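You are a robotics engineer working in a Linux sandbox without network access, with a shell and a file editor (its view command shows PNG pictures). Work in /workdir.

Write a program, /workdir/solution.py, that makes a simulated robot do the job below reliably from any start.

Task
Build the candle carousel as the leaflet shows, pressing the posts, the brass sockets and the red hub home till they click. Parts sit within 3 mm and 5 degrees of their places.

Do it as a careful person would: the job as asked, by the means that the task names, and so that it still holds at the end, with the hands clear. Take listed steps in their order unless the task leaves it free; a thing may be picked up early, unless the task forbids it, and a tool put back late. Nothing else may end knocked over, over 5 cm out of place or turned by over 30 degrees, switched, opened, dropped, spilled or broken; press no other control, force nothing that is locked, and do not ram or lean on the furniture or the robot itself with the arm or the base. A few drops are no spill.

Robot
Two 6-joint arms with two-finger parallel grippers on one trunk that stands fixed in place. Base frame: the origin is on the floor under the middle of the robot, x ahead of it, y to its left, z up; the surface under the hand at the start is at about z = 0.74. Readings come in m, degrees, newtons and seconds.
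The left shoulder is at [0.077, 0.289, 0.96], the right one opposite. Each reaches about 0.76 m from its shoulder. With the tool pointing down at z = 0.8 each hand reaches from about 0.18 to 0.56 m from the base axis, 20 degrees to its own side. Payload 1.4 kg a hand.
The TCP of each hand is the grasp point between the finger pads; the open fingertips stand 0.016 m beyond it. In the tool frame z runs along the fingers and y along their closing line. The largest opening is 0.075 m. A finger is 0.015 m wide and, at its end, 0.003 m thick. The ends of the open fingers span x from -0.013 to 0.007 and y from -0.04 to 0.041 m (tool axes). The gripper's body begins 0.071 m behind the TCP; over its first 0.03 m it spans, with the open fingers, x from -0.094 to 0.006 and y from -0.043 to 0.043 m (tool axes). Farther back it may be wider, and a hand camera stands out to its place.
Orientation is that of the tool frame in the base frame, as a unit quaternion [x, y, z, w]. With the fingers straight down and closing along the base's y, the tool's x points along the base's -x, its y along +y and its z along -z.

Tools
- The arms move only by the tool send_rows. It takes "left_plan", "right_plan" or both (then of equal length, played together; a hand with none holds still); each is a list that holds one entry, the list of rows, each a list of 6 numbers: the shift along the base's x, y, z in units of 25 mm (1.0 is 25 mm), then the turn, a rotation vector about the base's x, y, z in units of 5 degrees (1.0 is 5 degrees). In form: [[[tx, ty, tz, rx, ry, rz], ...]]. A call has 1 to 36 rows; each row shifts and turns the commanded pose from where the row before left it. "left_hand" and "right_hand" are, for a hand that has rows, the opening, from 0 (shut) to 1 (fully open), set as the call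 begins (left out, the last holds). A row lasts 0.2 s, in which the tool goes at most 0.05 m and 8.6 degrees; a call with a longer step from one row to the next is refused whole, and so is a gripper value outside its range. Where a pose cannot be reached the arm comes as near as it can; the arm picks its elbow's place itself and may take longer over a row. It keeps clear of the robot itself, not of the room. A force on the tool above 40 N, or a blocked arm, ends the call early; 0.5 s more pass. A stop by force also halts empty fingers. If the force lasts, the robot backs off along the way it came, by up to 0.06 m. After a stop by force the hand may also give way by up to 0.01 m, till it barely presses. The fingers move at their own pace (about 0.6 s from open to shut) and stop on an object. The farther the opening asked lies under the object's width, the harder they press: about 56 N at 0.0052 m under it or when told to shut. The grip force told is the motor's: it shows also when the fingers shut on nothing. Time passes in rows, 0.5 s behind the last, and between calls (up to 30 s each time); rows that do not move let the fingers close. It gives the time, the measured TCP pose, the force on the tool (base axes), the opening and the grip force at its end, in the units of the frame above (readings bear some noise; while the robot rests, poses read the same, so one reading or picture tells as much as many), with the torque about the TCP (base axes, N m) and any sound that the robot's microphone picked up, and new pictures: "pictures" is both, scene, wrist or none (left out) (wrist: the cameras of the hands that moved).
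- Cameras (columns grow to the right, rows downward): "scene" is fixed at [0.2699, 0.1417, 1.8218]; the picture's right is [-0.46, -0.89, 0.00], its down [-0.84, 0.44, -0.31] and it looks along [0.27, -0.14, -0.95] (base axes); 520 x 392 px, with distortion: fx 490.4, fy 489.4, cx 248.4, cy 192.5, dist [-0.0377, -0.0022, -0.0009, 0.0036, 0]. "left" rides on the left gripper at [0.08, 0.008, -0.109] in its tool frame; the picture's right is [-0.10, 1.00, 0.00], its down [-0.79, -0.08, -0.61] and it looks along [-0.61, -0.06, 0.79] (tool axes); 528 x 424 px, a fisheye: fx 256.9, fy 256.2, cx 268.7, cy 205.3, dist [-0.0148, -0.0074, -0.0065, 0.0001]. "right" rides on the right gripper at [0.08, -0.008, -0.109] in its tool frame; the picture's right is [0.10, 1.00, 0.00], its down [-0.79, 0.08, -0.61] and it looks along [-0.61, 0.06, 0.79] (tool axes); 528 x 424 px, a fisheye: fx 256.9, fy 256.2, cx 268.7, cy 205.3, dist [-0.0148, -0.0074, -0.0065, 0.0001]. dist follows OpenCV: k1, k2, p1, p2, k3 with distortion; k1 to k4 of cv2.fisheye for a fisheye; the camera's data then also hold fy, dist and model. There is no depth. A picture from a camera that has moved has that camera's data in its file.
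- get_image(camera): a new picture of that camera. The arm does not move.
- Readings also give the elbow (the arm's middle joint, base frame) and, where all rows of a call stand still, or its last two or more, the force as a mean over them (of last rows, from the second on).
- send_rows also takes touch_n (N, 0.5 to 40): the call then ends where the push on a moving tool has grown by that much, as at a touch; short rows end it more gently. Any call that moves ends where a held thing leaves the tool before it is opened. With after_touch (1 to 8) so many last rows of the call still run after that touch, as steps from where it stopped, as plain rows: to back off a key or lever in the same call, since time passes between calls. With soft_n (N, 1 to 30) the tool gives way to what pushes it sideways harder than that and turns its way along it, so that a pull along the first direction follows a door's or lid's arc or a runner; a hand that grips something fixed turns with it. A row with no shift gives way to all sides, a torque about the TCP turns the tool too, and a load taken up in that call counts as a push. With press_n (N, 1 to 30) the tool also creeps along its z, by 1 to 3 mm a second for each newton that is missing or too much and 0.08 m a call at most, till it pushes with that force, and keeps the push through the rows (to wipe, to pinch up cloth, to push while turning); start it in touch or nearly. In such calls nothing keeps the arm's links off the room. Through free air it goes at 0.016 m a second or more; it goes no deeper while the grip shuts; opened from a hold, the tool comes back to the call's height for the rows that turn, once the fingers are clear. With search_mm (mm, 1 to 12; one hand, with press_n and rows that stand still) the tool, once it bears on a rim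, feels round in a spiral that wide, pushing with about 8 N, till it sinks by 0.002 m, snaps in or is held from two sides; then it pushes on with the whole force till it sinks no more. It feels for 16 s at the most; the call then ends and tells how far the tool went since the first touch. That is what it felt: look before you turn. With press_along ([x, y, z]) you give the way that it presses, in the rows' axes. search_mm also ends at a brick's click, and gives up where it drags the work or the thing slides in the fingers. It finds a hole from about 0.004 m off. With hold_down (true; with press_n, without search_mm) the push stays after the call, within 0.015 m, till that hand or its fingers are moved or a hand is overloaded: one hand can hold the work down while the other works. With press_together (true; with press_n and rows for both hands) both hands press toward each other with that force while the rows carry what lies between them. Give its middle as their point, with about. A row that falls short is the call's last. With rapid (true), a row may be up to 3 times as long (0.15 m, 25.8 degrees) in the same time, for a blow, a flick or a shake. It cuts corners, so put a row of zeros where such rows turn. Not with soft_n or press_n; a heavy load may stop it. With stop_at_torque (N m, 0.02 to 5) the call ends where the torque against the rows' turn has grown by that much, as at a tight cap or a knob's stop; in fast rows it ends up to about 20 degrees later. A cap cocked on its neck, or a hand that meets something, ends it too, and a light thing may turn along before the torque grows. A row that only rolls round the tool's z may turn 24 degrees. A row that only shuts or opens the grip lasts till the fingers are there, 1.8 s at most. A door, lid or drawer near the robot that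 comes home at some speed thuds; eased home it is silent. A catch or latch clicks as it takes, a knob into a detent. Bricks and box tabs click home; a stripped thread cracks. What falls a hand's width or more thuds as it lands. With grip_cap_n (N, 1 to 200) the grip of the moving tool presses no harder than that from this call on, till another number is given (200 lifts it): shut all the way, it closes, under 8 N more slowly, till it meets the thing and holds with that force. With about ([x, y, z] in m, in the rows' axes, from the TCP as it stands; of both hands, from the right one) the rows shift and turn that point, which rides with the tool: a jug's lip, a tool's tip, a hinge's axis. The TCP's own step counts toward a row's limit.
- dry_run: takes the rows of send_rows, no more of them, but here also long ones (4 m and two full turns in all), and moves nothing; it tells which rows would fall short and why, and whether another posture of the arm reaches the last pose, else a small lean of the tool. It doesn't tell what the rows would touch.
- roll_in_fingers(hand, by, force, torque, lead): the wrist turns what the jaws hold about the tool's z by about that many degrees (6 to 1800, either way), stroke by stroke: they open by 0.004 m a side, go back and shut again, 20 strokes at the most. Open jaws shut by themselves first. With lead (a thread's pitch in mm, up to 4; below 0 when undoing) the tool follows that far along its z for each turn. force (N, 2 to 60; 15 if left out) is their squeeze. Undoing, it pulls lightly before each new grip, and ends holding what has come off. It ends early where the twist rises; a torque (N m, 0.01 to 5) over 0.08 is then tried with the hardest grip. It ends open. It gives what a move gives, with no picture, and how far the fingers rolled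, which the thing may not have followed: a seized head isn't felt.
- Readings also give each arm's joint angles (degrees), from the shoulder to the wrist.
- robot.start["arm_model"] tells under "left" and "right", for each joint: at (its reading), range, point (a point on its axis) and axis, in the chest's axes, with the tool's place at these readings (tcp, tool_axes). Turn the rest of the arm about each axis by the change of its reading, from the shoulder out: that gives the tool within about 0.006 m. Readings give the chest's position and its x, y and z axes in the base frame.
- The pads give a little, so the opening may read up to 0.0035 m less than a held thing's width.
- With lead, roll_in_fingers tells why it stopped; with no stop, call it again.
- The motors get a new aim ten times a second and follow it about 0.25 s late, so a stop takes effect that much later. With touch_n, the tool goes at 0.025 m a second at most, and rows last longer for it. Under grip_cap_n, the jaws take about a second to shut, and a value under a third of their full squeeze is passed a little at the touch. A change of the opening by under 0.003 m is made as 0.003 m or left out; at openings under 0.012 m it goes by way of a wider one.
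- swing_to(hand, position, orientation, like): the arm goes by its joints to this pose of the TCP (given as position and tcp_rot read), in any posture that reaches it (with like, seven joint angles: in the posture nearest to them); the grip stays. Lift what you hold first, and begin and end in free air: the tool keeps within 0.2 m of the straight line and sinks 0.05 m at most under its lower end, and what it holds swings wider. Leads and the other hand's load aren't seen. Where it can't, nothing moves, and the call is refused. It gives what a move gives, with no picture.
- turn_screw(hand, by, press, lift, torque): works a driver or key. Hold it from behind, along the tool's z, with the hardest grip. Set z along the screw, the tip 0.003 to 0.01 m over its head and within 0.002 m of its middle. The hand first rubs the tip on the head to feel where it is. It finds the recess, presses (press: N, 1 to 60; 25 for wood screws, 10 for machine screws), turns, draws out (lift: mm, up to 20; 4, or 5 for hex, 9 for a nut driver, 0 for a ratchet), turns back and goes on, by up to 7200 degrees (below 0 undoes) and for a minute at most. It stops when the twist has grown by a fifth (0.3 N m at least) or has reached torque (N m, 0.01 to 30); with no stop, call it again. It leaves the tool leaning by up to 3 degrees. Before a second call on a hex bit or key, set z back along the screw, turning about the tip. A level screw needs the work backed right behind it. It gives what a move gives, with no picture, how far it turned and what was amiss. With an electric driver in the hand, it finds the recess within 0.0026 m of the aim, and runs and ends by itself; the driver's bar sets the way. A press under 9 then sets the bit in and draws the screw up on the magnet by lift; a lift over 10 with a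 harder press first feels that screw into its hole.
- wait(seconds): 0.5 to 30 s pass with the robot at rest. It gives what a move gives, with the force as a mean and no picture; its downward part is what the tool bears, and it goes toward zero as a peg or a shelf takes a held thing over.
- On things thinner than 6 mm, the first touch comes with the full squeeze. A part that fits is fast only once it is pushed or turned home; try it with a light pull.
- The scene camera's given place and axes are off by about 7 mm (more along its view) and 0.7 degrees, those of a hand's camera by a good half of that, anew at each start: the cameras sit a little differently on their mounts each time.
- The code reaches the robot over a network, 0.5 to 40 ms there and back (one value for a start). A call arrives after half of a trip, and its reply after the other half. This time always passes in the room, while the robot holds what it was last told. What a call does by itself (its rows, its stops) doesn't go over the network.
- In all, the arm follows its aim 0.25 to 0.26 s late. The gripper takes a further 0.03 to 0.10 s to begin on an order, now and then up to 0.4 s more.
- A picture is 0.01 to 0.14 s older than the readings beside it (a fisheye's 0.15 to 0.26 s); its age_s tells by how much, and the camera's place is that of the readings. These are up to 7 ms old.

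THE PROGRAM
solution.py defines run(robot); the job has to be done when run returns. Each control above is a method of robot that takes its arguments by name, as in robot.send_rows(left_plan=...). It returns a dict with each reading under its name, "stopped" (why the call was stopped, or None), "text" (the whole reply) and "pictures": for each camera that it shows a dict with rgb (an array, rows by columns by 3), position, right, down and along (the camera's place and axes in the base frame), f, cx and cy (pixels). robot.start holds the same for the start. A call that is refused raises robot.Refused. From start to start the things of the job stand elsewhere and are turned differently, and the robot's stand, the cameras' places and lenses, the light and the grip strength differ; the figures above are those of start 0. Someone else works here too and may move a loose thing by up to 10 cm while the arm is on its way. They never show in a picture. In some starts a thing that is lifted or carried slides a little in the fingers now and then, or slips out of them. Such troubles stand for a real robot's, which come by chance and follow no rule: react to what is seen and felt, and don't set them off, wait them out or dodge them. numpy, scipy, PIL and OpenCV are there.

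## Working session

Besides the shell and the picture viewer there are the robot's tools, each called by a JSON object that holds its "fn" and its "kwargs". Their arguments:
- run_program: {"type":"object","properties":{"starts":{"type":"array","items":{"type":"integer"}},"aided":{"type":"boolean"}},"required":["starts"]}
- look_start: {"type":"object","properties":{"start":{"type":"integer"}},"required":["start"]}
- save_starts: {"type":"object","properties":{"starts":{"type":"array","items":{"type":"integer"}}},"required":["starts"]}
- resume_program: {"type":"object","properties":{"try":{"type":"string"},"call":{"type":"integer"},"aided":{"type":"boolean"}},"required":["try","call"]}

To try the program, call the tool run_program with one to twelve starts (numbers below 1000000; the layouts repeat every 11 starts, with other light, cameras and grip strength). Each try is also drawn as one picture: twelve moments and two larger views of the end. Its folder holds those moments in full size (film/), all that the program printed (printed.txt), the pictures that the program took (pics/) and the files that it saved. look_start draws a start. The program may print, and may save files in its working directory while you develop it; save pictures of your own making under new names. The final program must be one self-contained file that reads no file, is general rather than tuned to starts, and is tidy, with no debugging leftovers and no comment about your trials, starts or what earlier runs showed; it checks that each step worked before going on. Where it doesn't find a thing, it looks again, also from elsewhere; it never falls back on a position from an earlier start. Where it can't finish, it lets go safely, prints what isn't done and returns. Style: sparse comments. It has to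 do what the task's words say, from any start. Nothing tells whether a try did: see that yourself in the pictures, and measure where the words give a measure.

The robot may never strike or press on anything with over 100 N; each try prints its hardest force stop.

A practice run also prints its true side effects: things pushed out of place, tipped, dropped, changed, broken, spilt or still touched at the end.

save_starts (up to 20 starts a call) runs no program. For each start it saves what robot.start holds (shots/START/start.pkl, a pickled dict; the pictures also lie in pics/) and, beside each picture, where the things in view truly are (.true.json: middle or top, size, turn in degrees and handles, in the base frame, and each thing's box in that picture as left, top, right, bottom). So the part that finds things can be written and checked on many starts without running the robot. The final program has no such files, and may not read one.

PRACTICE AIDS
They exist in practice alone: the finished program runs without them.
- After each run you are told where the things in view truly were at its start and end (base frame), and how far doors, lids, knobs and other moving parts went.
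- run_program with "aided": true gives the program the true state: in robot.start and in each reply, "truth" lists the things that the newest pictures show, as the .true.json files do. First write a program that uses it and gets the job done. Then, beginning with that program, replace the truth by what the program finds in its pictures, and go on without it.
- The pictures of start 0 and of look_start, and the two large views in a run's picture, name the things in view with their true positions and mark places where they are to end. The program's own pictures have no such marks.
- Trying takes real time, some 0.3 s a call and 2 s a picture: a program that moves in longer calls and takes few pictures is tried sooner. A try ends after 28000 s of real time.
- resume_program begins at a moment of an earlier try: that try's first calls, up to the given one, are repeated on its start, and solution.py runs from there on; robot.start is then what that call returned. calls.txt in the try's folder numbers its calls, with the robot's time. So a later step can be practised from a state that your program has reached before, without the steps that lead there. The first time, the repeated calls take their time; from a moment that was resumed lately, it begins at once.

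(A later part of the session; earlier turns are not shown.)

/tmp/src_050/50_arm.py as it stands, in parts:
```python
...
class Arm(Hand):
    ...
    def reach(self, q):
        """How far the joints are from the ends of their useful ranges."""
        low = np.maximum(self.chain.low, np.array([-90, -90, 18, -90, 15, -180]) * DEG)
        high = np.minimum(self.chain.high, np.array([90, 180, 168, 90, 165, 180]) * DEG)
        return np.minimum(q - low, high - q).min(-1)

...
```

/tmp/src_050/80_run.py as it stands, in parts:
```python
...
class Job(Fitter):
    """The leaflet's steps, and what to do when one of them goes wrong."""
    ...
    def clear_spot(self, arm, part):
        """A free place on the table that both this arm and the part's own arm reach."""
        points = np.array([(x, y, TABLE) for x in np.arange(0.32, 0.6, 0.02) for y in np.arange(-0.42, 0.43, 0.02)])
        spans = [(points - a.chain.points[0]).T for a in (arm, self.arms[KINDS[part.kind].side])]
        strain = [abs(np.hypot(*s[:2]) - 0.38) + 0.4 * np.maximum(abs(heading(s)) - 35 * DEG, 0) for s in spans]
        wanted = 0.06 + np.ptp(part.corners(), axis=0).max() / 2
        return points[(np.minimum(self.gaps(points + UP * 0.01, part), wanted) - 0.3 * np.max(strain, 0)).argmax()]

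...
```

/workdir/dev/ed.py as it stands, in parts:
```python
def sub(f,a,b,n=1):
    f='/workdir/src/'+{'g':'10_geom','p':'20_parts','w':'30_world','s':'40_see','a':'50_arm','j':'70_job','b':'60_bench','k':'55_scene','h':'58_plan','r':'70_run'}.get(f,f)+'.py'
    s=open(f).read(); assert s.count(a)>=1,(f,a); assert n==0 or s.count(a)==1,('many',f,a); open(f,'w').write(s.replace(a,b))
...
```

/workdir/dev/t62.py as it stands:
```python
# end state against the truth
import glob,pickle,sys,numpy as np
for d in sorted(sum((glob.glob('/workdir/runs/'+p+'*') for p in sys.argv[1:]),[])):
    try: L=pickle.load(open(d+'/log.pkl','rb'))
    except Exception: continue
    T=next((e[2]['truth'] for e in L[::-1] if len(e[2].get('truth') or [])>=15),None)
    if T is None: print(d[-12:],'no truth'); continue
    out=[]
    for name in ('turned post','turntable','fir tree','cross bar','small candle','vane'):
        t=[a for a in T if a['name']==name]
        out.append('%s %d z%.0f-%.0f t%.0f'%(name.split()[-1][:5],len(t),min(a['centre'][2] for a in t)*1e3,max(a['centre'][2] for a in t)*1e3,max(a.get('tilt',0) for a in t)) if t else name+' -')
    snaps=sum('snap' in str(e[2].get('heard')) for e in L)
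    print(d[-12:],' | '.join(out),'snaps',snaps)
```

```bash
cd /workdir/dev; python3 - <<'E'
from ed import *
sub('80_run', "np.arange(-0.42, 0.43, 0.02)", "np.arange(-0.42, 0.37, 0.02)")
sub('80_run', "A free place on the table that both this arm and the part's own arm reach.", "A free place, well inside the table's edges, that both this arm and the part's own arm reach.")
E
grep -n "def clear_spot" -A3 ../src/80_run.py
cat > /tmp/cfg.py <<'E'
_steps = Job.steps
Job.steps = lambda s: [_steps(s)[i] for i in (0, 1, 2, 6, 13)]
_aim, _once = Job.aim, []
def _am(s, arm, part, host, seat):
    if part.kind == 'hub' and len(_once) < 2:
        _once.append(1); return None
    return _aim(s, arm, part, host, seat)
Job.aim = _am
E
sh mk.sh /tmp/cfg.py
```

```text
115:    def clear_spot(self, arm, part):
116-        """A free place, well inside the table's edges, that both this arm and the part's own arm reach."""
117-        points = np.array([(x, y, TABLE) for x in np.arange(0.32, 0.6, 0.02) for y in np.arange(-0.42, 0.37, 0.02)])
118-        spans = [(points - a.chain.points[0]).T for a in (arm, self.arms[KINDS[part.kind].side])]
```

{"fn": "run_program", "kwargs": {"starts": [140,142,143,144,147,150], "aided": true}}

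```text
start 140: the program ran to its end; ended at 511 s after 338 calls; force stops 0; side effects: none; picture: runs/052_start140/film.png
truly, at the start (base frame, m): carousel base middle [0.53, -0.028, 0.765], turned -91.0 degrees; turntable middle [0.554, 0.179, 0.825], turned -92.0 degrees; fir tree middle [0.505, -0.203, 0.785], turned 7.0 degrees; small candle middle [0.571, -0.321, 0.782], turned 7.0 degrees; fir tree middle [0.511, -0.253, 0.785], turned 7.0 degrees; small candle middle [0.577, -0.37, 0.782], turned 7.0 degrees; fir tree middle [0.517, -0.302, 0.785], turned 7.0 degrees; small candle middle [0.583, -0.42, 0.782], turned 7.0 degrees; cross bar middle [0.395, -0.323, 0.746], turned -90.0 degrees; vane middle [0.362, 0.387, 0.766], turned 10.0 degrees; vane middle [0.37, 0.342, 0.766], turned 10.0 degrees; vane middle [0.378, 0.298, 0.766], turned 10.0 degrees; vane middle [0.385, 0.254, 0.766], turned 10.0 degrees; vane middle [0.393, 0.209, 0.766], turned 10.0 degrees; vane middle [0.401, 0.165, 0.766], turned 10.0 degrees; turned post middle [0.56, -0.222, 0.828], turned 7.0 degrees
truly, at the end (base frame, m): carousel base middle [0.466, -0.02, 0.765], turned -95.0 degrees; turntable middle [0.466, -0.02, 0.853], turned -116.0 degrees; fir tree middle [0.505, -0.203, 0.785], turned 7.0 degrees; small candle middle [0.571, -0.321, 0.782], turned 7.0 degrees; fir tree middle [0.511, -0.253, 0.785], turned 7.0 degrees; small candle middle [0.577, -0.37, 0.782], turned 7.0 degrees; fir tree middle [0.517, -0.302, 0.785], turned 7.0 degrees; small candle middle [0.583, -0.42, 0.782], turned 7.0 degrees; cross bar middle [0.466, -0.02, 0.9], turned -95.0 degrees; vane middle [0.362, 0.387, 0.766], turned 10.0 degrees; vane middle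 [0.37, 0.342, 0.766], turned 10.0 degrees; vane middle [0.378, 0.298, 0.766], turned 10.0 degrees; vane middle [0.385, 0.254, 0.766], turned 10.0 degrees; vane middle [0.393, 0.209, 0.766], turned 10.0 degrees; vane middle [0.401, 0.165, 0.766], turned 10.0 degrees; turned post middle [0.459, -0.098, 0.83], turned 25.0 degrees
The carousel is built.
cpu 95 calls 338

start 142: the program ran to its end; ended at 559 s after 376 calls; force stops 0; side effects: none; picture: runs/052_start142/film.png
truly, at the start (base frame, m): carousel base middle [0.496, -0.037, 0.765], turned -92.0 degrees; turntable middle [0.556, 0.167, 0.825], turned -80.0 degrees; fir tree middle [0.574, -0.217, 0.785], turned -8.0 degrees; small candle middle [0.607, -0.349, 0.782], turned -8.0 degrees; fir tree middle [0.567, -0.267, 0.785], turned -8.0 degrees; small candle middle [0.6, -0.398, 0.782], turned -8.0 degrees; fir tree middle [0.56, -0.316, 0.785], turned -8.0 degrees; small candle middle [0.593, -0.447, 0.782], turned -8.0 degrees; cross bar middle [0.43, -0.317, 0.746], turned -67.0 degrees; vane middle [0.405, 0.347, 0.766], turned -3.0 degrees; vane middle [0.402, 0.302, 0.766], turned -3.0 degrees; vane middle [0.4, 0.257, 0.766], turned -3.0 degrees; vane middle [0.398, 0.212, 0.766], turned -3.0 degrees; vane middle [0.395, 0.167, 0.766], turned -3.0 degrees; vane middle [0.393, 0.122, 0.766], turned -3.0 degrees; turned post middle [0.622, -0.25, 0.828], turned -8.0 degrees
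truly, at the end (base frame, m): carousel base middle [0.468, -0.051, 0.765], turned -92.0 degrees; turntable middle [0.468, -0.051, 0.853], turned -97.0 degrees; fir tree middle [0.574, -0.217, 0.785], turned -8.0 degrees; small candle middle [0.607, -0.349, 0.782], turned -8.0 degrees; fir tree middle [0.567, -0.267, 0.785], turned -8.0 degrees; small candle middle [0.6, -0.398, 0.782], turned -8.0 degrees; fir tree middle [0.56, -0.316, 0.785], turned -8.0 degrees; small candle middle [0.593, -0.447, 0.782], turned -8.0 degrees; cross bar middle [0.468, -0.05, 0.9], turned 88.0 degrees; vane middle [0.405, 0.347, 0.766], turned -3.0 degrees; vane middle [0.402, 0.302, 0.766], turned -3.0 degrees; vane middle [0.4, 0.257, 0.766], turned -3.0 degrees; vane middle [0.398, 0.212, 0.766], turned -3.0 degrees; vane middle [0.395, 0.167, 0.766], turned -3.0 degrees; vane middle [0.393, 0.122, 0.766], turned -3.0 degrees; turned post middle [0.465, -0.129, 0.83], turned 10.0 degrees
The carousel is built.
cpu 100 calls 376

start 143: the program ran to its end; ended at 537 s after 340 calls; force stops 0; side effects: none; picture: runs/052_start143/film.png
truly, at the start (base frame, m): carousel base middle [0.484, -0.053, 0.765], turned -90.0 degrees; turntable middle [0.603, 0.161, 0.825], turned -97.0 degrees; fir tree middle [0.532, -0.232, 0.785], turned 1.0 degrees; small candle middle [0.586, -0.356, 0.782], turned 1.0 degrees; fir tree middle [0.533, -0.282, 0.785], turned 1.0 degrees; small candle middle [0.587, -0.406, 0.782], turned 1.0 degrees; fir tree middle [0.533, -0.332, 0.785], turned 1.0 degrees; small candle middle [0.587, -0.456, 0.782], turned 1.0 degrees; cross bar middle [0.385, -0.33, 0.746], turned -100.0 degrees; vane middle [0.473, 0.332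, 0.766], turned -12.0 degrees; vane middle [0.463, 0.288, 0.766], turned -12.0 degrees; vane middle [0.453, 0.244, 0.766], turned -12.0 degrees; vane middle [0.444, 0.2, 0.766], turned -12.0 degrees; vane middle [0.434, 0.156, 0.766], turned -12.0 degrees; vane middle [0.424, 0.112, 0.766], turned -12.0 degrees; turned post middle [0.584, -0.256, 0.828], turned 1.0 degrees
truly, at the end (base frame, m): carousel base middle [0.461, -0.069, 0.765], turned -92.0 degrees; turntable middle [0.462, -0.069, 0.853], turned -125.0 degrees; fir tree middle [0.532, -0.232, 0.785], turned 1.0 degrees; small candle middle [0.586, -0.356, 0.782], turned 1.0 degrees; fir tree middle [0.533, -0.282, 0.785], turned 1.0 degrees; small candle middle [0.587, -0.406, 0.782], turned 1.0 degrees; fir tree middle [0.533, -0.332, 0.785], turned 1.0 degrees; small candle middle [0.587, -0.456, 0.782], turned 1.0 degrees; cross bar middle [0.461, -0.068, 0.9], turned -92.0 degrees; vane middle [0.473, 0.332, 0.766], turned -12.0 degrees; vane middle [0.463, 0.288, 0.766], turned -12.0 degrees; vane middle [0.453, 0.244, 0.766], turned -12.0 degrees; vane middle [0.444, 0.2, 0.766], turned -12.0 degrees; vane middle [0.434, 0.156, 0.766], turned -12.0 degrees; vane middle [0.424, 0.112, 0.766], turned -12.0 degrees; turned post middle [0.458, -0.147, 0.83], turned 18.0 degrees
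The carousel is built.
cpu 100 calls 340

start 144: the program ran to its end; ended at 534 s after 349 calls; force stops 0; side effects: none; picture: runs/052_start144/film.png
truly, at the start (base frame, m): carousel base middle [0.502, -0.034, 0.765], turned -93.0 degrees; turntable middle [0.562, 0.169, 0.825], turned -93.0 degrees; fir tree middle [0.571, -0.233, 0.785], turned -7.0 degrees; small candle middle [0.608, -0.363, 0.782], turned -7.0 degrees; fir tree middle [0.566, -0.282, 0.785], turned -7.0 degrees; small candle middle [0.603, -0.413, 0.782], turned -7.0 degrees; fir tree middle [0.56, -0.332, 0.785], turned -7.0 degrees; small candle middle [0.597, -0.462, 0.782], turned -7.0 degrees; cross bar middle [0.384, -0.299, 0.746], turned -80.0 degrees; vane middle [0.37, 0.376, 0.766], turned 16.0 degrees; vane middle [0.383, 0.332, 0.766], turned 16.0 degrees; vane middle [0.395, 0.289, 0.766], turned 16.0 degrees; vane middle [0.408, 0.246, 0.766], turned 16.0 degrees; vane middle [0.42, 0.203, 0.766], turned 16.0 degrees; vane middle [0.433, 0.16, 0.766], turned 16.0 degrees; turned post middle [0.62, -0.264, 0.828], turned -7.0 degrees
truly, at the end (base frame, m): carousel base middle [0.461, -0.021, 0.765], turned -95.0 degrees; turntable middle [0.461, -0.021, 0.853], turned -118.0 degrees; fir tree middle [0.571, -0.233, 0.785], turned -7.0 degrees; small candle middle [0.608, -0.363, 0.782], turned -7.0 degrees; fir tree middle [0.565, -0.282, 0.785], turned -7.0 degrees; small candle middle [0.603, -0.413, 0.782], turned -7.0 degrees; fir tree middle [0.56, -0.332, 0.785], turned -7.0 degrees; small candle middle [0.597, -0.462, 0.782], turned -7.0 degrees; cross bar middle [0.461, -0.021, 0.9], turned 85.0 degrees; vane middle [0.37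, 0.376, 0.766], turned 16.0 degrees; vane middle [0.383, 0.332, 0.766], turned 16.0 degrees; vane middle [0.395, 0.289, 0.766], turned 16.0 degrees; vane middle [0.408, 0.246, 0.766], turned 16.0 degrees; vane middle [0.42, 0.203, 0.766], turned 16.0 degrees; vane middle [0.433, 0.16, 0.766], turned 16.0 degrees; turned post middle [0.454, -0.099, 0.83], turned 17.0 degrees
The carousel is built.
cpu 94 calls 349

start 147: the program ran to its end; ended at 503 s after 331 calls; force stops 0; side effects: none; picture: runs/052_start147/film.png
truly, at the start (base frame, m): carousel base middle [0.471, -0.027, 0.765], turned -90.0 degrees; turntable middle [0.576, 0.164, 0.825], turned -87.0 degrees; fir tree middle [0.565, -0.228, 0.785], turned 0.0 degrees; small candle middle [0.618, -0.352, 0.782], turned 0.0 degrees; fir tree middle [0.565, -0.278, 0.785], turned 0.0 degrees; small candle middle [0.618, -0.402, 0.782], turned 0.0 degrees; fir tree middle [0.566, -0.328, 0.785], turned 0.0 degrees; small candle middle [0.618, -0.452, 0.782], turned 0.0 degrees; cross bar middle [0.402, -0.26, 0.746], turned -110.0 degrees; vane middle [0.397, 0.414, 0.766], turned 5.0 degrees; vane middle [0.401, 0.369, 0.766], turned 5.0 degrees; vane middle [0.405, 0.324, 0.766], turned 5.0 degrees; vane middle [0.408, 0.279, 0.766], turned 5.0 degrees; vane middle [0.412, 0.235, 0.766], turned 5.0 degrees; vane middle [0.416, 0.19, 0.766], turned 5.0 degrees; turned post middle [0.617, -0.252, 0.828], turned 0.0 degrees
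truly, at the end (base frame, m): carousel base middle [0.451, 0.002, 0.765], turned -86.0 degrees; turntable middle [0.451, 0.002, 0.853], turned -109.0 degrees; fir tree middle [0.565, -0.228, 0.785], turned 0.0 degrees; small candle middle [0.618, -0.352, 0.782], turned 0.0 degrees; fir tree middle [0.565, -0.278, 0.785], turned 0.0 degrees; small candle middle [0.618, -0.402, 0.782], turned 0.0 degrees; fir tree middle [0.565, -0.328, 0.785], turned 0.0 degrees; small candle middle [0.618, -0.452, 0.782], turned 0.0 degrees; cross bar middle [0.451, 0.002, 0.9], turned -86.0 degrees; vane middle [0.397, 0.414, 0.766], turned 5.0 degrees; vane middle [0.401, 0.369, 0.766], turned 5.0 degrees; vane middle [0.405, 0.324, 0.766], turned 5.0 degrees; vane middle [0.408, 0.279, 0.766], turned 5.0 degrees; vane middle [0.412, 0.235, 0.766], turned 5.0 degrees; vane middle [0.416, 0.19, 0.766], turned 5.0 degrees; turned post middle [0.457, -0.076, 0.83], turned 25.0 degrees
The carousel is built.
cpu 94 calls 331

start 150: the program ran to its end; ended at 566 s after 372 calls; force stops 0; side effects: none; picture: runs/052_start150/film.png
truly, at the start (base frame, m): carousel base middle [0.493, -0.041, 0.765], turned -95.0 degrees; turntable middle [0.595, 0.155, 0.825], turned -90.0 degrees; fir tree middle [0.559, -0.237, 0.785], turned -9.0 degrees; small candle middle [0.592, -0.369, 0.782], turned -9.0 degrees; fir tree middle [0.551, -0.287, 0.785], turned -9.0 degrees; small candle middle [0.584, -0.418, 0.782], turned -9.0 degrees; fir tree middle [0.544, -0.336, 0.785], turned -9.0 degrees; small candle middle [0.577, -0.468, 0.782], turned -9.0 degrees; cross bar middle [0.365, -0.303, 0.746], turned -75.0 degrees; vane middle [0.481, 0.386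, 0.766], turned -6.0 degrees; vane middle [0.477, 0.341, 0.766], turned -6.0 degrees; vane middle [0.472, 0.297, 0.766], turned -6.0 degrees; vane middle [0.468, 0.252, 0.766], turned -6.0 degrees; vane middle [0.463, 0.207, 0.766], turned -6.0 degrees; vane middle [0.458, 0.162, 0.766], turned -6.0 degrees; turned post middle [0.606, -0.27, 0.828], turned -9.0 degrees
truly, at the end (base frame, m): carousel base middle [0.461, -0.015, 0.765], turned -97.0 degrees; turntable middle [0.461, -0.015, 0.853], turned -112.0 degrees; fir tree middle [0.559, -0.237, 0.785], turned -9.0 degrees; small candle middle [0.592, -0.369, 0.782], turned -9.0 degrees; fir tree middle [0.551, -0.287, 0.785], turned -9.0 degrees; small candle middle [0.584, -0.418, 0.782], turned -9.0 degrees; fir tree middle [0.544, -0.336, 0.785], turned -9.0 degrees; small candle middle [0.577, -0.468, 0.782], turned -9.0 degrees; cross bar middle [0.461, -0.015, 0.9], turned 83.0 degrees; vane middle [0.481, 0.386, 0.766], turned -6.0 degrees; vane middle [0.477, 0.341, 0.766], turned -6.0 degrees; vane middle [0.472, 0.297, 0.766], turned -6.0 degrees; vane middle [0.468, 0.252, 0.766], turned -6.0 degrees; vane middle [0.463, 0.207, 0.766], turned -6.0 degrees; vane middle [0.458, 0.162, 0.766], turned -6.0 degrees; turned post middle [0.452, -0.093, 0.83], turned 17.0 degrees
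The carousel is built.
cpu 102 calls 372
```

```bash
cd /workdir; for d in runs/052_*; do echo == $d; grep -E "TROUBLE|discovered|placed hub" $d/notes.txt | cut -c1-130; done; cd dev; export OMP_NUM_THREADS=1; python3 t62.py 052 | sed 's/ post.*snaps/ snaps/'; rm -rf /tmp/src_052; cp -r ../src /tmp/src_052; python3 final.py /workdir/solution.py; cp /workdir/solution.py /tmp/final_v3.py; diff /tmp/final_v2.py /workdir/solution.py
```

```text
== runs/052_start140
239 discovered True 6.04 table [519.0 324.2 739.1] [-0.01 -0.02 1.00]
245 discovered True 16.8 table [518.3 323.2 739.2] [-0.00 -0.01 1.00]
271 discovered True 6.48 table [518.4 320.9 740.5] [-0.01 -0.02 1.00]
277 discovered True 15.7 table [517.2 321.1 740.2] [-0.00 -0.01 1.00]
330 placed hub [-0.18 -0.39 0.05 0.22 -0.17 0.03] 0.888 [466.2 -18.3 922.1]
== runs/052_start142
147 TROUBLE the turntable has slid in the fingers go travel check
270 discovered True 7.45 table [539.6 259.9 738.1] [-0.01 -0.02 1.00]
276 discovered True 16.1 table [538.7 258.1 737.9] [-0.01 -0.00 1.00]
307 discovered True 7.33 table [539.4 260.8 737.5] [-0.01 -0.02 1.00]
314 discovered True 15.2 table [538.6 258.6 737.5] [-0.01 -0.01 1.00]
368 placed hub [0.10 -0.35 0.07 0.15 0.16 -0.33] 0.853 [465.7 -53.9 919.8]
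== runs/052_start143
255 discovered True 9.93 table [320.7 39.7 738.8] [0.00 -0.01 1.00]
262 discovered True 16.5 table [321.0 40.3 738.8] [0.00 -0.00 1.00]
287 discovered True 9.53 table [318.6 41.9 738.5] [-0.00 -0.01 1.00]
295 discovered True 14 table [318.6 42.2 738.1] [-0.00 -0.00 1.00]
332 placed hub [-0.12 -0.38 0.06 0.22 -0.19 0.52] 0.877 [462.4 -70.7 919.9]
== runs/052_start144
262 discovered True 7 table [521.0 357.9 739.5] [-0.01 -0.01 1.00]
269 discovered True 15.5 table [520.0 358.2 739.3] [-0.00 -0.01 1.00]
299 discovered True 8.44 table [521.0 358.6 739.9] [-0.01 -0.00 1.00]
307 discovered True 17.1 table [520.2 359.6 738.1] [-0.00 -0.01 1.00]
341 placed hub [0.15 -0.30 -0.35 0.28 0.03 0.21] 0.883 [463.3 -22.1 920.2]
== runs/052_start147
245 discovered True 7.56 table [559.9 296.8 739.0] [-0.00 -0.01 1.00]
253 discovered True 16.1 table [560.4 299.0 739.1] [-0.00 -0.01 1.00]
281 discovered True 7.98 table [561.3 298.0 739.2] [-0.00 -0.01 1.00]
287 discovered True 17.2 table [561.6 298.2 739.7] [-0.00 -0.01 1.00]
323 placed hub [0.14 -0.21 0.15 0.56 0.02 0.06] 0.888 [452.0 -2.0 920.3]
== runs/052_start150
175 TROUBLE the bar has moved take grasp look
266 discovered True 12.2 table [317.7 101.7 738.3] [0.01 -0.01 1.00]
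273 discovered True 15.6 table [317.8 101.9 738.7] [0.00 -0.00 1.00]
303 discovered True 11.2 table [317.7 101.7 738.9] [0.00 0.01 1.00]
310 discovered True 14.9 table [318.1 102.0 738.6] [0.00 -0.00 1.00]
364 placed hub [-0.24 -0.20 -0.27 0.03 -0.60 -0.47] 0.867 [460.3 -11.5 919.8]
052_start140 snaps 3
052_start142 snaps 3
052_start143 snaps 3
052_start144 snaps 3
052_start147 snaps 3
052_start150 snaps 3
unused def run
2388 lines; longest 120 over 130: []
2182,2183c2182,2183
<         """A free place on the table that both this arm and the part's own arm reach."""
<         points = np.array([(x, y, TABLE) for x in np.arange(0.32, 0.6, 0.02) for y in np.arange(-0.42, 0.43, 0.02)])
---
>         """A free place, well inside the table's edges, that both this arm and the part's own arm reach."""
>         points = np.array([(x, y, TABLE) for x in np.arange(0.32, 0.6, 0.02) for y in np.arange(-0.42, 0.37, 0.02)])
```

{"fn": "run_program", "kwargs": {"starts": [600,601,602,603,604,605,606,607,608,609,610,611]}}

```text
start 600: the program ran to its end; ended at 1666 s after 1120 calls; force stops 0; side effects: none; picture: runs/053_start600/film.png
truly, at the start (base frame, m): carousel base middle [0.464, -0.04, 0.765], turned -84.0 degrees; turntable middle [0.586, 0.194, 0.825], turned -92.0 degrees; fir tree middle [0.517, -0.234, 0.785], turned 8.0 degrees; small candle middle [0.585, -0.351, 0.782], turned 8.0 degrees; fir tree middle [0.523, -0.284, 0.785], turned 8.0 degrees; small candle middle [0.592, -0.401, 0.782], turned 8.0 degrees; fir tree middle [0.53, -0.333, 0.785], turned 8.0 degrees; small candle middle [0.598, -0.45, 0.782], turned 8.0 degrees; cross bar middle [0.397, -0.315, 0.746], turned -78.0 degrees; vane middle [0.388, 0.38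, 0.766], turned 6.0 degrees; vane middle [0.393, 0.336, 0.766], turned 6.0 degrees; vane middle [0.398, 0.291, 0.766], turned 6.0 degrees; vane middle [0.403, 0.246, 0.766], turned 6.0 degrees; vane middle [0.409, 0.201, 0.766], turned 6.0 degrees; vane middle [0.414, 0.157, 0.766], turned 6.0 degrees; turned post middle [0.571, -0.252, 0.828], turned 8.0 degrees
truly, at the end (base frame, m): carousel base middle [0.466, -0.019, 0.765], turned -79.0 degrees; turntable middle [0.466, -0.019, 0.853], turned 40.0 degrees; fir tree middle [0.49, -0.048, 0.802], turned 141.0 degrees; small candle middle [0.554, -0.002, 0.803], turned 104.0 degrees; fir tree middle [0.429, -0.026, 0.802], turned 80.0 degrees; small candle middle [0.4, 0.044, 0.804], turned 63.0 degrees; fir tree middle [0.479, 0.016, 0.802], turned -19.0 degrees; small candle middle [0.429, -0.102, 0.804], turned 52.0 degrees; cross bar middle [0.466, -0.019, 0.9], turned 101.0 degrees; vane middle [0.514, -0.066, 0.947], turned -45.0 degrees; vane middle [0.531, -0.001, 0.947], turned 15.0 degrees; vane middle [0.483, 0.046, 0.947], turned 75.0 degrees; vane middle [0.418, 0.028, 0.947], turned 135.0 degrees; vane middle [0.401, -0.037, 0.947], turned -165.0 degrees; vane middle [0.449, -0.084, 0.947], turned -105.0 degrees; turned post middle [0.481, -0.096, 0.83], turned 29.0 degrees
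The carousel is built.

start 601: the program ran to its end; ended at 1573 s after 1074 calls; force stops 0; side effects: none; picture: runs/053_start601/film.png
truly, at the start (base frame, m): carousel base middle [0.493, -0.041, 0.765], turned -95.0 degrees; turntable middle [0.595, 0.155, 0.825], turned -90.0 degrees; fir tree middle [0.559, -0.237, 0.785], turned -9.0 degrees; small candle middle [0.592, -0.369, 0.782], turned -9.0 degrees; fir tree middle [0.551, -0.287, 0.785], turned -9.0 degrees; small candle middle [0.584, -0.418, 0.782], turned -9.0 degrees; fir tree middle [0.544, -0.336, 0.785], turned -9.0 degrees; small candle middle [0.577, -0.468, 0.782], turned -9.0 degrees; cross bar middle [0.365, -0.303, 0.746], turned -75.0 degrees; vane middle [0.481, 0.386, 0.766], turned -6.0 degrees; vane middle [0.477, 0.341, 0.766], turned -6.0 degrees; vane middle [0.472, 0.297, 0.766], turned -6.0 degrees; vane middle [0.468, 0.252, 0.766], turned -6.0 degrees; vane middle [0.463, 0.207, 0.766], turned -6.0 degrees; vane middle [0.458, 0.162, 0.766], turned -6.0 degrees; turned post middle [0.606, -0.27, 0.828], turned -9.0 degrees
truly, at the end (base frame, m): carousel base middle [0.469, -0.022, 0.765], turned -96.0 degrees; turntable middle [0.469, -0.022, 0.853], turned 27.0 degrees; fir tree middle [0.486, -0.054, 0.802], turned 97.0 degrees; small candle middle [0.558, -0.031, 0.804], turned 77.0 degrees; fir tree middle [0.432, -0.02, 0.802], turned 40.0 degrees; small candle middle [0.426, 0.057, 0.804], turned 48.0 degrees; fir tree middle [0.489, 0.01, 0.802], turned -57.0 degrees; small candle middle [0.41, -0.089, 0.804], turned 41.0 degrees; cross bar middle [0.47, -0.022, 0.9], turned 84.0 degrees; vane middle [0.516, -0.07, 0.947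], turned -46.0 degrees; vane middle [0.535, -0.005, 0.947], turned 14.0 degrees; vane middle [0.488, 0.043, 0.947], turned 74.0 degrees; vane middle [0.422, 0.027, 0.947], turned 134.0 degrees; vane middle [0.404, -0.038, 0.947], turned -166.0 degrees; vane middle [0.451, -0.086, 0.947], turned -106.0 degrees; turned post middle [0.461, -0.099, 0.83], turned 16.0 degrees
The carousel is built.

start 602: the program ran to its end; ended at 1560 s after 1088 calls; force stops 0; side effects: none; picture: runs/053_start602/film.png
truly, at the start (base frame, m): carousel base middle [0.53, -0.028, 0.765], turned -91.0 degrees; turntable middle [0.554, 0.179, 0.825], turned -92.0 degrees; fir tree middle [0.505, -0.203, 0.785], turned 7.0 degrees; small candle middle [0.571, -0.321, 0.782], turned 7.0 degrees; fir tree middle [0.511, -0.253, 0.785], turned 7.0 degrees; small candle middle [0.577, -0.37, 0.782], turned 7.0 degrees; fir tree middle [0.517, -0.302, 0.785], turned 7.0 degrees; small candle middle [0.583, -0.42, 0.782], turned 7.0 degrees; cross bar middle [0.395, -0.323, 0.746], turned -90.0 degrees; vane middle [0.362, 0.387, 0.766], turned 10.0 degrees; vane middle [0.37, 0.342, 0.766], turned 10.0 degrees; vane middle [0.378, 0.298, 0.766], turned 10.0 degrees; vane middle [0.385, 0.254, 0.766], turned 10.0 degrees; vane middle [0.393, 0.209, 0.766], turned 10.0 degrees; vane middle [0.401, 0.165, 0.766], turned 10.0 degrees; turned post middle [0.56, -0.222, 0.828], turned 7.0 degrees
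truly, at the end (base frame, m): carousel base middle [0.473, -0.018, 0.765], turned -98.0 degrees; turntable middle [0.474, -0.018, 0.853], turned -10.0 degrees; fir tree middle [0.467, -0.054, 0.802], turned 38.0 degrees; small candle middle [0.562, -0.03, 0.803], turned 89.0 degrees; fir tree middle [0.445, 0.006, 0.802], turned 21.0 degrees; small candle middle [0.433, 0.062, 0.804], turned 49.0 degrees; fir tree middle [0.508, -0.005, 0.802], turned -69.0 degrees; small candle middle [0.413, -0.084, 0.804], turned 42.0 degrees; cross bar middle [0.474, -0.018, 0.9], turned 82.0 degrees; vane middle [0.522, -0.065, 0.947], turned -44.0 degrees; vane middle [0.538, 0.001, 0.947], turned 16.0 degrees; vane middle [0.49, 0.048, 0.947], turned 76.0 degrees; vane middle [0.425, 0.029, 0.947], turned 136.0 degrees; vane middle [0.409, -0.036, 0.947], turned -164.0 degrees; vane middle [0.457, -0.083, 0.947], turned -104.0 degrees; turned post middle [0.463, -0.095, 0.83], turned 25.0 degrees
The carousel is built.

start 603: the program ran to its end; ended at 1619 s after 1106 calls; force stops 0; side effects: none; picture: runs/053_start603/film.png
truly, at the start (base frame, m): carousel base middle [0.529, -0.039, 0.765], turned -96.0 degrees; turntable middle [0.543, 0.188, 0.825], turned -84.0 degrees; fir tree middle [0.541, -0.223, 0.785], turned 8.0 degrees; small candle middle [0.611, -0.339, 0.782], turned 8.0 degrees; fir tree middle [0.548, -0.272, 0.785], turned 8.0 degrees; small candle middle [0.618, -0.388, 0.782], turned 8.0 degrees; fir tree middle [0.556, -0.322, 0.785], turned 8.0 degrees; small candle middle [0.625, -0.438, 0.782], turned 8.0 degrees; cross bar middle [0.426, -0.305, 0.746], turned -106.0 degrees; vane middle [0.423, 0.361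, 0.766], turned -28.0 degrees; vane middle [0.403, 0.321, 0.766], turned -28.0 degrees; vane middle [0.382, 0.281, 0.766], turned -28.0 degrees; vane middle [0.361, 0.241, 0.766], turned -28.0 degrees; vane middle [0.34, 0.201, 0.766], turned -28.0 degrees; vane middle [0.319, 0.161, 0.766], turned -28.0 degrees; turned post middle [0.596, -0.24, 0.828], turned 8.0 degrees
truly, at the end (base frame, m): carousel base middle [0.467, -0.018, 0.765], turned -99.0 degrees; turntable middle [0.467, -0.018, 0.853], turned 36.0 degrees; fir tree middle [0.489, -0.048, 0.802], turned 118.0 degrees; small candle middle [0.555, -0.032, 0.804], turned 81.0 degrees; fir tree middle [0.43, -0.022, 0.802], turned 25.0 degrees; small candle middle [0.427, 0.063, 0.804], turned 40.0 degrees; fir tree middle [0.482, 0.016, 0.802], turned -22.0 degrees; small candle middle [0.404, -0.082, 0.804], turned 45.0 degrees; cross bar middle [0.467, -0.018, 0.9], turned -99.0 degrees; vane middle [0.514, -0.065, 0.947], turned -45.0 degrees; vane middle [0.532, 0.0, 0.947], turned 15.0 degrees; vane middle [0.485, 0.047, 0.947], turned 75.0 degrees; vane middle [0.42, 0.03, 0.947], turned 135.0 degrees; vane middle [0.449, -0.083, 0.947], turned -105.0 degrees; vane middle [0.402, -0.035, 0.947], turned -165.0 degrees; turned post middle [0.455, -0.095, 0.83], turned 30.0 degrees
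The carousel is built.

start 604: the program ran to its end; ended at 1684 s after 1118 calls; force stops 0; side effects: none; picture: runs/053_start604/film.png
truly, at the start (base frame, m): carousel base middle [0.496, -0.037, 0.765], turned -92.0 degrees; turntable middle [0.556, 0.167, 0.825], turned -80.0 degrees; fir tree middle [0.574, -0.217, 0.785], turned -8.0 degrees; small candle middle [0.607, -0.349, 0.782], turned -8.0 degrees; fir tree middle [0.567, -0.267, 0.785], turned -8.0 degrees; small candle middle [0.6, -0.398, 0.782], turned -8.0 degrees; fir tree middle [0.56, -0.316, 0.785], turned -8.0 degrees; small candle middle [0.593, -0.447, 0.782], turned -8.0 degrees; cross bar middle [0.43, -0.317, 0.746], turned -67.0 degrees; vane middle [0.405, 0.347, 0.766], turned -3.0 degrees; vane middle [0.402, 0.302, 0.766], turned -3.0 degrees; vane middle [0.4, 0.257, 0.766], turned -3.0 degrees; vane middle [0.398, 0.212, 0.766], turned -3.0 degrees; vane middle [0.395, 0.167, 0.766], turned -3.0 degrees; vane middle [0.393, 0.122, 0.766], turned -3.0 degrees; turned post middle [0.622, -0.25, 0.828], turned -8.0 degrees
truly, at the end (base frame, m): carousel base middle [0.464, -0.054, 0.765], turned -93.0 degrees; turntable middle [0.464, -0.054, 0.853], turned 138.0 degrees; fir tree middle [0.489, -0.027, 0.802], turned -120.0 degrees; small candle middle [0.554, -0.059, 0.804], turned 73.0 degrees; fir tree middle [0.475, -0.09, 0.802], turned -154.0 degrees; small candle middle [0.416, 0.022, 0.804], turned 34.0 degrees; fir tree middle [0.428, -0.046, 0.802], turned -25.0 degrees; small candle middle [0.409, -0.125, 0.804], turned 24.0 degrees; cross bar middle [0.465, -0.054, 0.9], turned 87.0 degrees; vane middle [0.511, -0.102,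 0.947], turned -45.0 degrees; vane middle [0.529, -0.037, 0.947], turned 15.0 degrees; vane middle [0.482, 0.011, 0.947], turned 75.0 degrees; vane middle [0.417, -0.006, 0.947], turned 135.0 degrees; vane middle [0.399, -0.071, 0.947], turned -165.0 degrees; vane middle [0.446, -0.119, 0.947], turned -105.0 degrees; turned post middle [0.46, -0.132, 0.83], turned 10.0 degrees
The carousel is built.

start 605: the program ran to its end; ended at 1704 s after 1137 calls; force stops 0; side effects: none; picture: runs/053_start605/film.png
truly, at the start (base frame, m): carousel base middle [0.484, -0.053, 0.765], turned -90.0 degrees; turntable middle [0.603, 0.161, 0.825], turned -97.0 degrees; fir tree middle [0.532, -0.232, 0.785], turned 1.0 degrees; small candle middle [0.586, -0.356, 0.782], turned 1.0 degrees; fir tree middle [0.533, -0.282, 0.785], turned 1.0 degrees; small candle middle [0.587, -0.406, 0.782], turned 1.0 degrees; fir tree middle [0.533, -0.332, 0.785], turned 1.0 degrees; small candle middle [0.587, -0.456, 0.782], turned 1.0 degrees; cross bar middle [0.385, -0.33, 0.746], turned -100.0 degrees; vane middle [0.473, 0.332, 0.766], turned -12.0 degrees; vane middle [0.463, 0.288, 0.766], turned -12.0 degrees; vane middle [0.453, 0.244, 0.766], turned -12.0 degrees; vane middle [0.444, 0.2, 0.766], turned -12.0 degrees; vane middle [0.434, 0.156, 0.766], turned -12.0 degrees; vane middle [0.424, 0.112, 0.766], turned -12.0 degrees; turned post middle [0.584, -0.256, 0.828], turned 1.0 degrees
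truly, at the end (base frame, m): carousel base middle [0.459, -0.069, 0.765], turned -94.0 degrees; turntable middle [0.459, -0.069, 0.853], turned 2.0 degrees; fir tree middle [0.46, -0.106, 0.802], turned 43.0 degrees; small candle middle [0.548, -0.075, 0.804], turned 81.0 degrees; fir tree middle [0.426, -0.052, 0.802], turned 13.0 degrees; small candle middle [0.412, 0.008, 0.803], turned 45.0 degrees; fir tree middle [0.49, -0.05, 0.802], turned -57.0 degrees; small candle middle [0.402, -0.138, 0.804], turned 31.0 degrees; cross bar middle [0.459, -0.069, 0.9], turned -94.0 degrees; vane middle [0.501, -0.122, 0.947], turned -51.0 degrees; vane middle [0.525, -0.059, 0.947], turned 9.0 degrees; vane middle [0.483, -0.007, 0.947], turned 69.0 degrees; vane middle [0.417, -0.017, 0.947], turned 129.0 degrees; vane middle [0.392, -0.079, 0.947], turned -171.0 degrees; vane middle [0.434, -0.132, 0.947], turned -111.0 degrees; turned post middle [0.453, -0.147, 0.83], turned 16.0 degrees
The carousel is built.

start 606: the program ran to its end; ended at 1694 s after 1109 calls; force stops 0; side effects: none; picture: runs/053_start606/film.png
truly, at the start (base frame, m): carousel base middle [0.502, -0.034, 0.765], turned -93.0 degrees; turntable middle [0.562, 0.169, 0.825], turned -93.0 degrees; fir tree middle [0.571, -0.233, 0.785], turned -7.0 degrees; small candle middle [0.608, -0.363, 0.782], turned -7.0 degrees; fir tree middle [0.566, -0.282, 0.785], turned -7.0 degrees; small candle middle [0.603, -0.413, 0.782], turned -7.0 degrees; fir tree middle [0.56, -0.332, 0.785], turned -7.0 degrees; small candle middle [0.597, -0.462, 0.782], turned -7.0 degrees; cross bar middle [0.384, -0.299, 0.746], turned -80.0 degrees; vane middle [0.37,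 0.376, 0.766], turned 16.0 degrees; vane middle [0.383, 0.332, 0.766], turned 16.0 degrees; vane middle [0.395, 0.289, 0.766], turned 16.0 degrees; vane middle [0.408, 0.246, 0.766], turned 16.0 degrees; vane middle [0.42, 0.203, 0.766], turned 16.0 degrees; vane middle [0.433, 0.16, 0.766], turned 16.0 degrees; turned post middle [0.62, -0.264, 0.828], turned -7.0 degrees
truly, at the end (base frame, m): carousel base middle [0.462, -0.022, 0.765], turned -96.0 degrees; turntable middle [0.462, -0.022, 0.853], turned 35.0 degrees; fir tree middle [0.483, -0.053, 0.802], turned 82.0 degrees; small candle middle [0.551, -0.032, 0.804], turned 78.0 degrees; fir tree middle [0.425, -0.026, 0.802], turned 63.0 degrees; small candle middle [0.418, 0.057, 0.804], turned 39.0 degrees; fir tree middle [0.478, 0.011, 0.802], turned -10.0 degrees; small candle middle [0.402, -0.091, 0.804], turned 32.0 degrees; cross bar middle [0.462, -0.023, 0.9], turned 84.0 degrees; vane middle [0.508, -0.072, 0.947], turned -47.0 degrees; vane middle [0.527, -0.007, 0.947], turned 13.0 degrees; vane middle [0.482, 0.042, 0.947], turned 73.0 degrees; vane middle [0.416, 0.027, 0.947], turned 133.0 degrees; vane middle [0.396, -0.038, 0.947], turned -167.0 degrees; vane middle [0.442, -0.087, 0.947], turned -107.0 degrees; turned post middle [0.454, -0.1, 0.83], turned 17.0 degrees
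The carousel is built.

start 607: the program ran to its end; ended at 1596 s after 1045 calls; force stops 0; side effects: none; picture: runs/053_start607/film.png
truly, at the start (base frame, m): carousel base middle [0.538, -0.04, 0.765], turned -89.0 degrees; turntable middle [0.623, 0.176, 0.825], turned -100.0 degrees; fir tree middle [0.526, -0.251, 0.785], turned 7.0 degrees; small candle middle [0.592, -0.369, 0.782], turned 7.0 degrees; fir tree middle [0.532, -0.301, 0.785], turned 7.0 degrees; small candle middle [0.598, -0.419, 0.782], turned 7.0 degrees; fir tree middle [0.538, -0.35, 0.785], turned 7.0 degrees; small candle middle [0.604, -0.468, 0.782], turned 7.0 degrees; cross bar middle [0.367, -0.28, 0.746], turned -116.0 degrees; vane middle [0.446, 0.362, 0.766], turned -6.0 degrees; vane middle [0.441, 0.318, 0.766], turned -6.0 degrees; vane middle [0.436, 0.273, 0.766], turned -6.0 degrees; vane middle [0.431, 0.228, 0.766], turned -6.0 degrees; vane middle [0.426, 0.183, 0.766], turned -6.0 degrees; vane middle [0.422, 0.139, 0.766], turned -6.0 degrees; turned post middle [0.58, -0.27, 0.828], turned 7.0 degrees
truly, at the end (base frame, m): carousel base middle [0.459, -0.045, 0.765], turned -94.0 degrees; turntable middle [0.459, -0.045, 0.853], turned 147.0 degrees; fir tree middle [0.48, -0.014, 0.802], turned -122.0 degrees; small candle middle [0.549, -0.052, 0.804], turned 81.0 degrees; fir tree middle [0.476, -0.078, 0.802], turned -163.0 degrees; small candle middle [0.412, 0.032, 0.804], turned 62.0 degrees; fir tree middle [0.422, -0.043, 0.802], turned -42.0 degrees; small candle middle [0.404, -0.116, 0.804], turned 53.0 degrees; cross bar middle [0.46, -0.045, 0.9], turned -94.0 degrees; vane middle [0.503, -0.097, 0.947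], turned -50.0 degrees; vane middle [0.526, -0.033, 0.947], turned 10.0 degrees; vane middle [0.482, 0.018, 0.947], turned 70.0 degrees; vane middle [0.416, 0.006, 0.947], turned 130.0 degrees; vane middle [0.393, -0.057, 0.947], turned -170.0 degrees; vane middle [0.437, -0.109, 0.947], turned -110.0 degrees; turned post middle [0.454, -0.123, 0.83], turned 31.0 degrees
The carousel is built.

start 608: the program ran to its end; ended at 1635 s after 1113 calls; force stops 0; side effects: none; picture: runs/053_start608/film.png
truly, at the start (base frame, m): carousel base middle [0.492, -0.046, 0.765], turned -89.0 degrees; turntable middle [0.554, 0.153, 0.825], turned -82.0 degrees; fir tree middle [0.549, -0.215, 0.785], turned -10.0 degrees; small candle middle [0.579, -0.347, 0.782], turned -10.0 degrees; fir tree middle [0.541, -0.264, 0.785], turned -10.0 degrees; small candle middle [0.571, -0.396, 0.782], turned -10.0 degrees; fir tree middle [0.532, -0.313, 0.785], turned -10.0 degrees; small candle middle [0.563, -0.445, 0.782], turned -10.0 degrees; cross bar middle [0.396, -0.309, 0.746], turned -99.0 degrees; vane middle [0.421, 0.394, 0.766], turned -6.0 degrees; vane middle [0.416, 0.349, 0.766], turned -6.0 degrees; vane middle [0.411, 0.304, 0.766], turned -6.0 degrees; vane middle [0.406, 0.26, 0.766], turned -6.0 degrees; vane middle [0.401, 0.215, 0.766], turned -6.0 degrees; vane middle [0.396, 0.17, 0.766], turned -6.0 degrees; turned post middle [0.596, -0.248, 0.828], turned -10.0 degrees
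truly, at the end (base frame, m): carousel base middle [0.462, -0.036, 0.765], turned -94.0 degrees; turntable middle [0.462, -0.036, 0.853], turned 16.0 degrees; fir tree middle [0.472, -0.071, 0.802], turned 84.0 degrees; small candle middle [0.552, -0.043, 0.804], turned 71.0 degrees; fir tree middle [0.426, -0.026, 0.802], turned 4.0 degrees; small candle middle [0.416, 0.042, 0.804], turned 45.0 degrees; fir tree middle [0.487, -0.009, 0.802], turned -53.0 degrees; small candle middle [0.404, -0.106, 0.804], turned 26.0 degrees; cross bar middle [0.462, -0.036, 0.9], turned -94.0 degrees; vane middle [0.508, -0.085, 0.947], turned -47.0 degrees; vane middle [0.527, -0.02, 0.947], turned 13.0 degrees; vane middle [0.481, 0.029, 0.947], turned 73.0 degrees; vane middle [0.416, 0.014, 0.947], turned 133.0 degrees; vane middle [0.396, -0.051, 0.947], turned -167.0 degrees; vane middle [0.442, -0.1, 0.947], turned -107.0 degrees; turned post middle [0.456, -0.113, 0.83], turned 11.0 degrees
The carousel is built.

start 609: the program ran to its end; ended at 1613 s after 1103 calls; force stops 0; side effects: none; picture: runs/053_start609/film.png
truly, at the start (base frame, m): carousel base middle [0.471, -0.027, 0.765], turned -90.0 degrees; turntable middle [0.576, 0.164, 0.825], turned -87.0 degrees; fir tree middle [0.565, -0.228, 0.785], turned 0.0 degrees; small candle middle [0.618, -0.352, 0.782], turned 0.0 degrees; fir tree middle [0.565, -0.278, 0.785], turned 0.0 degrees; small candle middle [0.618, -0.402, 0.782], turned 0.0 degrees; fir tree middle [0.566, -0.328, 0.785], turned 0.0 degrees; small candle middle [0.618, -0.452, 0.782], turned 0.0 degrees; cross bar middle [0.402, -0.26, 0.746], turned -110.0 degrees; vane middle [0.397, 0.414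, 0.766], turned 5.0 degrees; vane middle [0.401, 0.369, 0.766], turned 5.0 degrees; vane middle [0.405, 0.324, 0.766], turned 5.0 degrees; vane middle [0.408, 0.279, 0.766], turned 5.0 degrees; vane middle [0.412, 0.235, 0.766], turned 5.0 degrees; vane middle [0.416, 0.19, 0.766], turned 5.0 degrees; turned post middle [0.617, -0.252, 0.828], turned 0.0 degrees
truly, at the end (base frame, m): carousel base middle [0.449, 0.005, 0.765], turned -86.0 degrees; turntable middle [0.449, 0.005, 0.853], turned 20.0 degrees; fir tree middle [0.461, -0.029, 0.802], turned 97.0 degrees; small candle middle [0.539, 0.012, 0.804], turned 89.0 degrees; fir tree middle [0.412, 0.012, 0.802], turned 58.0 degrees; small candle middle [0.392, 0.075, 0.804], turned 59.0 degrees; fir tree middle [0.473, 0.034, 0.802], turned -38.0 degrees; small candle middle [0.403, -0.071, 0.804], turned 50.0 degrees; cross bar middle [0.449, 0.005, 0.9], turned -86.0 degrees; vane middle [0.498, -0.04, 0.947], turned -43.0 degrees; vane middle [0.513, 0.025, 0.947], turned 17.0 degrees; vane middle [0.464, 0.071, 0.947], turned 77.0 degrees; vane middle [0.4, 0.051, 0.947], turned 137.0 degrees; vane middle [0.385, -0.014, 0.947], turned -163.0 degrees; vane middle [0.434, -0.06, 0.947], turned -103.0 degrees; turned post middle [0.454, -0.072, 0.83], turned 24.0 degrees
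The carousel is built.

start 610: the program ran to its end; ended at 1653 s after 1109 calls; force stops 0; side effects: none; picture: runs/053_start610/film.png
truly, at the start (base frame, m): carousel base middle [0.499, -0.036, 0.765], turned -95.0 degrees; turntable middle [0.577, 0.193, 0.825], turned -90.0 degrees; fir tree middle [0.539, -0.228, 0.785], turned 2.0 degrees; small candle middle [0.595, -0.351, 0.782], turned 2.0 degrees; fir tree middle [0.541, -0.278, 0.785], turned 2.0 degrees; small candle middle [0.597, -0.401, 0.782], turned 2.0 degrees; fir tree middle [0.542, -0.328, 0.785], turned 2.0 degrees; small candle middle [0.598, -0.451, 0.782], turned 2.0 degrees; cross bar middle [0.397, -0.307, 0.746], turned -71.0 degrees; vane middle [0.455, 0.365, 0.766], turned -28.0 degrees; vane middle [0.434, 0.326, 0.766], turned -28.0 degrees; vane middle [0.413, 0.286, 0.766], turned -28.0 degrees; vane middle [0.392, 0.246, 0.766], turned -28.0 degrees; vane middle [0.371, 0.206, 0.766], turned -28.0 degrees; vane middle [0.349, 0.167, 0.766], turned -28.0 degrees; turned post middle [0.592, -0.251, 0.828], turned 2.0 degrees
truly, at the end (base frame, m): carousel base middle [0.472, -0.019, 0.765], turned -95.0 degrees; turntable middle [0.472, -0.019, 0.853], turned 2.0 degrees; fir tree middle [0.473, -0.056, 0.802], turned 39.0 degrees; small candle middle [0.562, -0.026, 0.804], turned 87.0 degrees; fir tree middle [0.439, -0.001, 0.802], turned 19.0 degrees; small candle middle [0.427, 0.059, 0.804], turned 38.0 degrees; fir tree middle [0.503, 0.001, 0.802], turned -95.0 degrees; small candle middle [0.414, -0.088, 0.804], turned 38.0 degrees; cross bar middle [0.472, -0.019, 0.9], turned 85.0 degrees; vane middle [0.517, -0.068,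 0.947], turned -47.0 degrees; vane middle [0.538, -0.004, 0.947], turned 13.0 degrees; vane middle [0.492, 0.046, 0.947], turned 73.0 degrees; vane middle [0.426, 0.031, 0.947], turned 133.0 degrees; vane middle [0.406, -0.033, 0.947], turned -167.0 degrees; vane middle [0.452, -0.083, 0.947], turned -107.0 degrees; turned post middle [0.465, -0.096, 0.83], turned 24.0 degrees
The carousel is built.

start 611: the program ran to its end; ended at 1617 s after 1071 calls; force stops 0; side effects: none; picture: runs/053_start611/film.png
truly, at the start (base frame, m): carousel base middle [0.464, -0.04, 0.765], turned -84.0 degrees; turntable middle [0.586, 0.194, 0.825], turned -92.0 degrees; fir tree middle [0.517, -0.234, 0.785], turned 8.0 degrees; small candle middle [0.585, -0.351, 0.782], turned 8.0 degrees; fir tree middle [0.523, -0.284, 0.785], turned 8.0 degrees; small candle middle [0.592, -0.401, 0.782], turned 8.0 degrees; fir tree middle [0.53, -0.333, 0.785], turned 8.0 degrees; small candle middle [0.598, -0.45, 0.782], turned 8.0 degrees; cross bar middle [0.397, -0.315, 0.746], turned -78.0 degrees; vane middle [0.388, 0.38, 0.766], turned 6.0 degrees; vane middle [0.393, 0.336, 0.766], turned 6.0 degrees; vane middle [0.398, 0.291, 0.766], turned 6.0 degrees; vane middle [0.403, 0.246, 0.766], turned 6.0 degrees; vane middle [0.409, 0.201, 0.766], turned 6.0 degrees; vane middle [0.414, 0.157, 0.766], turned 6.0 degrees; turned post middle [0.571, -0.252, 0.828], turned 8.0 degrees
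truly, at the end (base frame, m): carousel base middle [0.461, -0.017, 0.765], turned -81.0 degrees; turntable middle [0.461, -0.017, 0.853], turned 164.0 degrees; fir tree middle [0.471, 0.018, 0.802], turned -89.0 degrees; small candle middle [0.549, -0.003, 0.804], turned 105.0 degrees; fir tree middle [0.486, -0.044, 0.802], turned -129.0 degrees; small candle middle [0.398, 0.047, 0.804], turned 64.0 degrees; fir tree middle [0.425, -0.026, 0.802], turned -17.0 degrees; small candle middle [0.421, -0.098, 0.804], turned 43.0 degrees; cross bar middle [0.461, -0.017, 0.9], turned 99.0 degrees; vane middle [0.508, -0.065, 0.947], turned -45.0 degrees; vane middle [0.526, 0.0, 0.947], turned 15.0 degrees; vane middle [0.478, 0.048, 0.947], turned 75.0 degrees; vane middle [0.413, 0.03, 0.947], turned 135.0 degrees; vane middle [0.396, -0.035, 0.947], turned -165.0 degrees; vane middle [0.443, -0.082, 0.947], turned -105.0 degrees; turned post middle [0.473, -0.094, 0.83], turned 30.0 degrees
The carousel is built.
```

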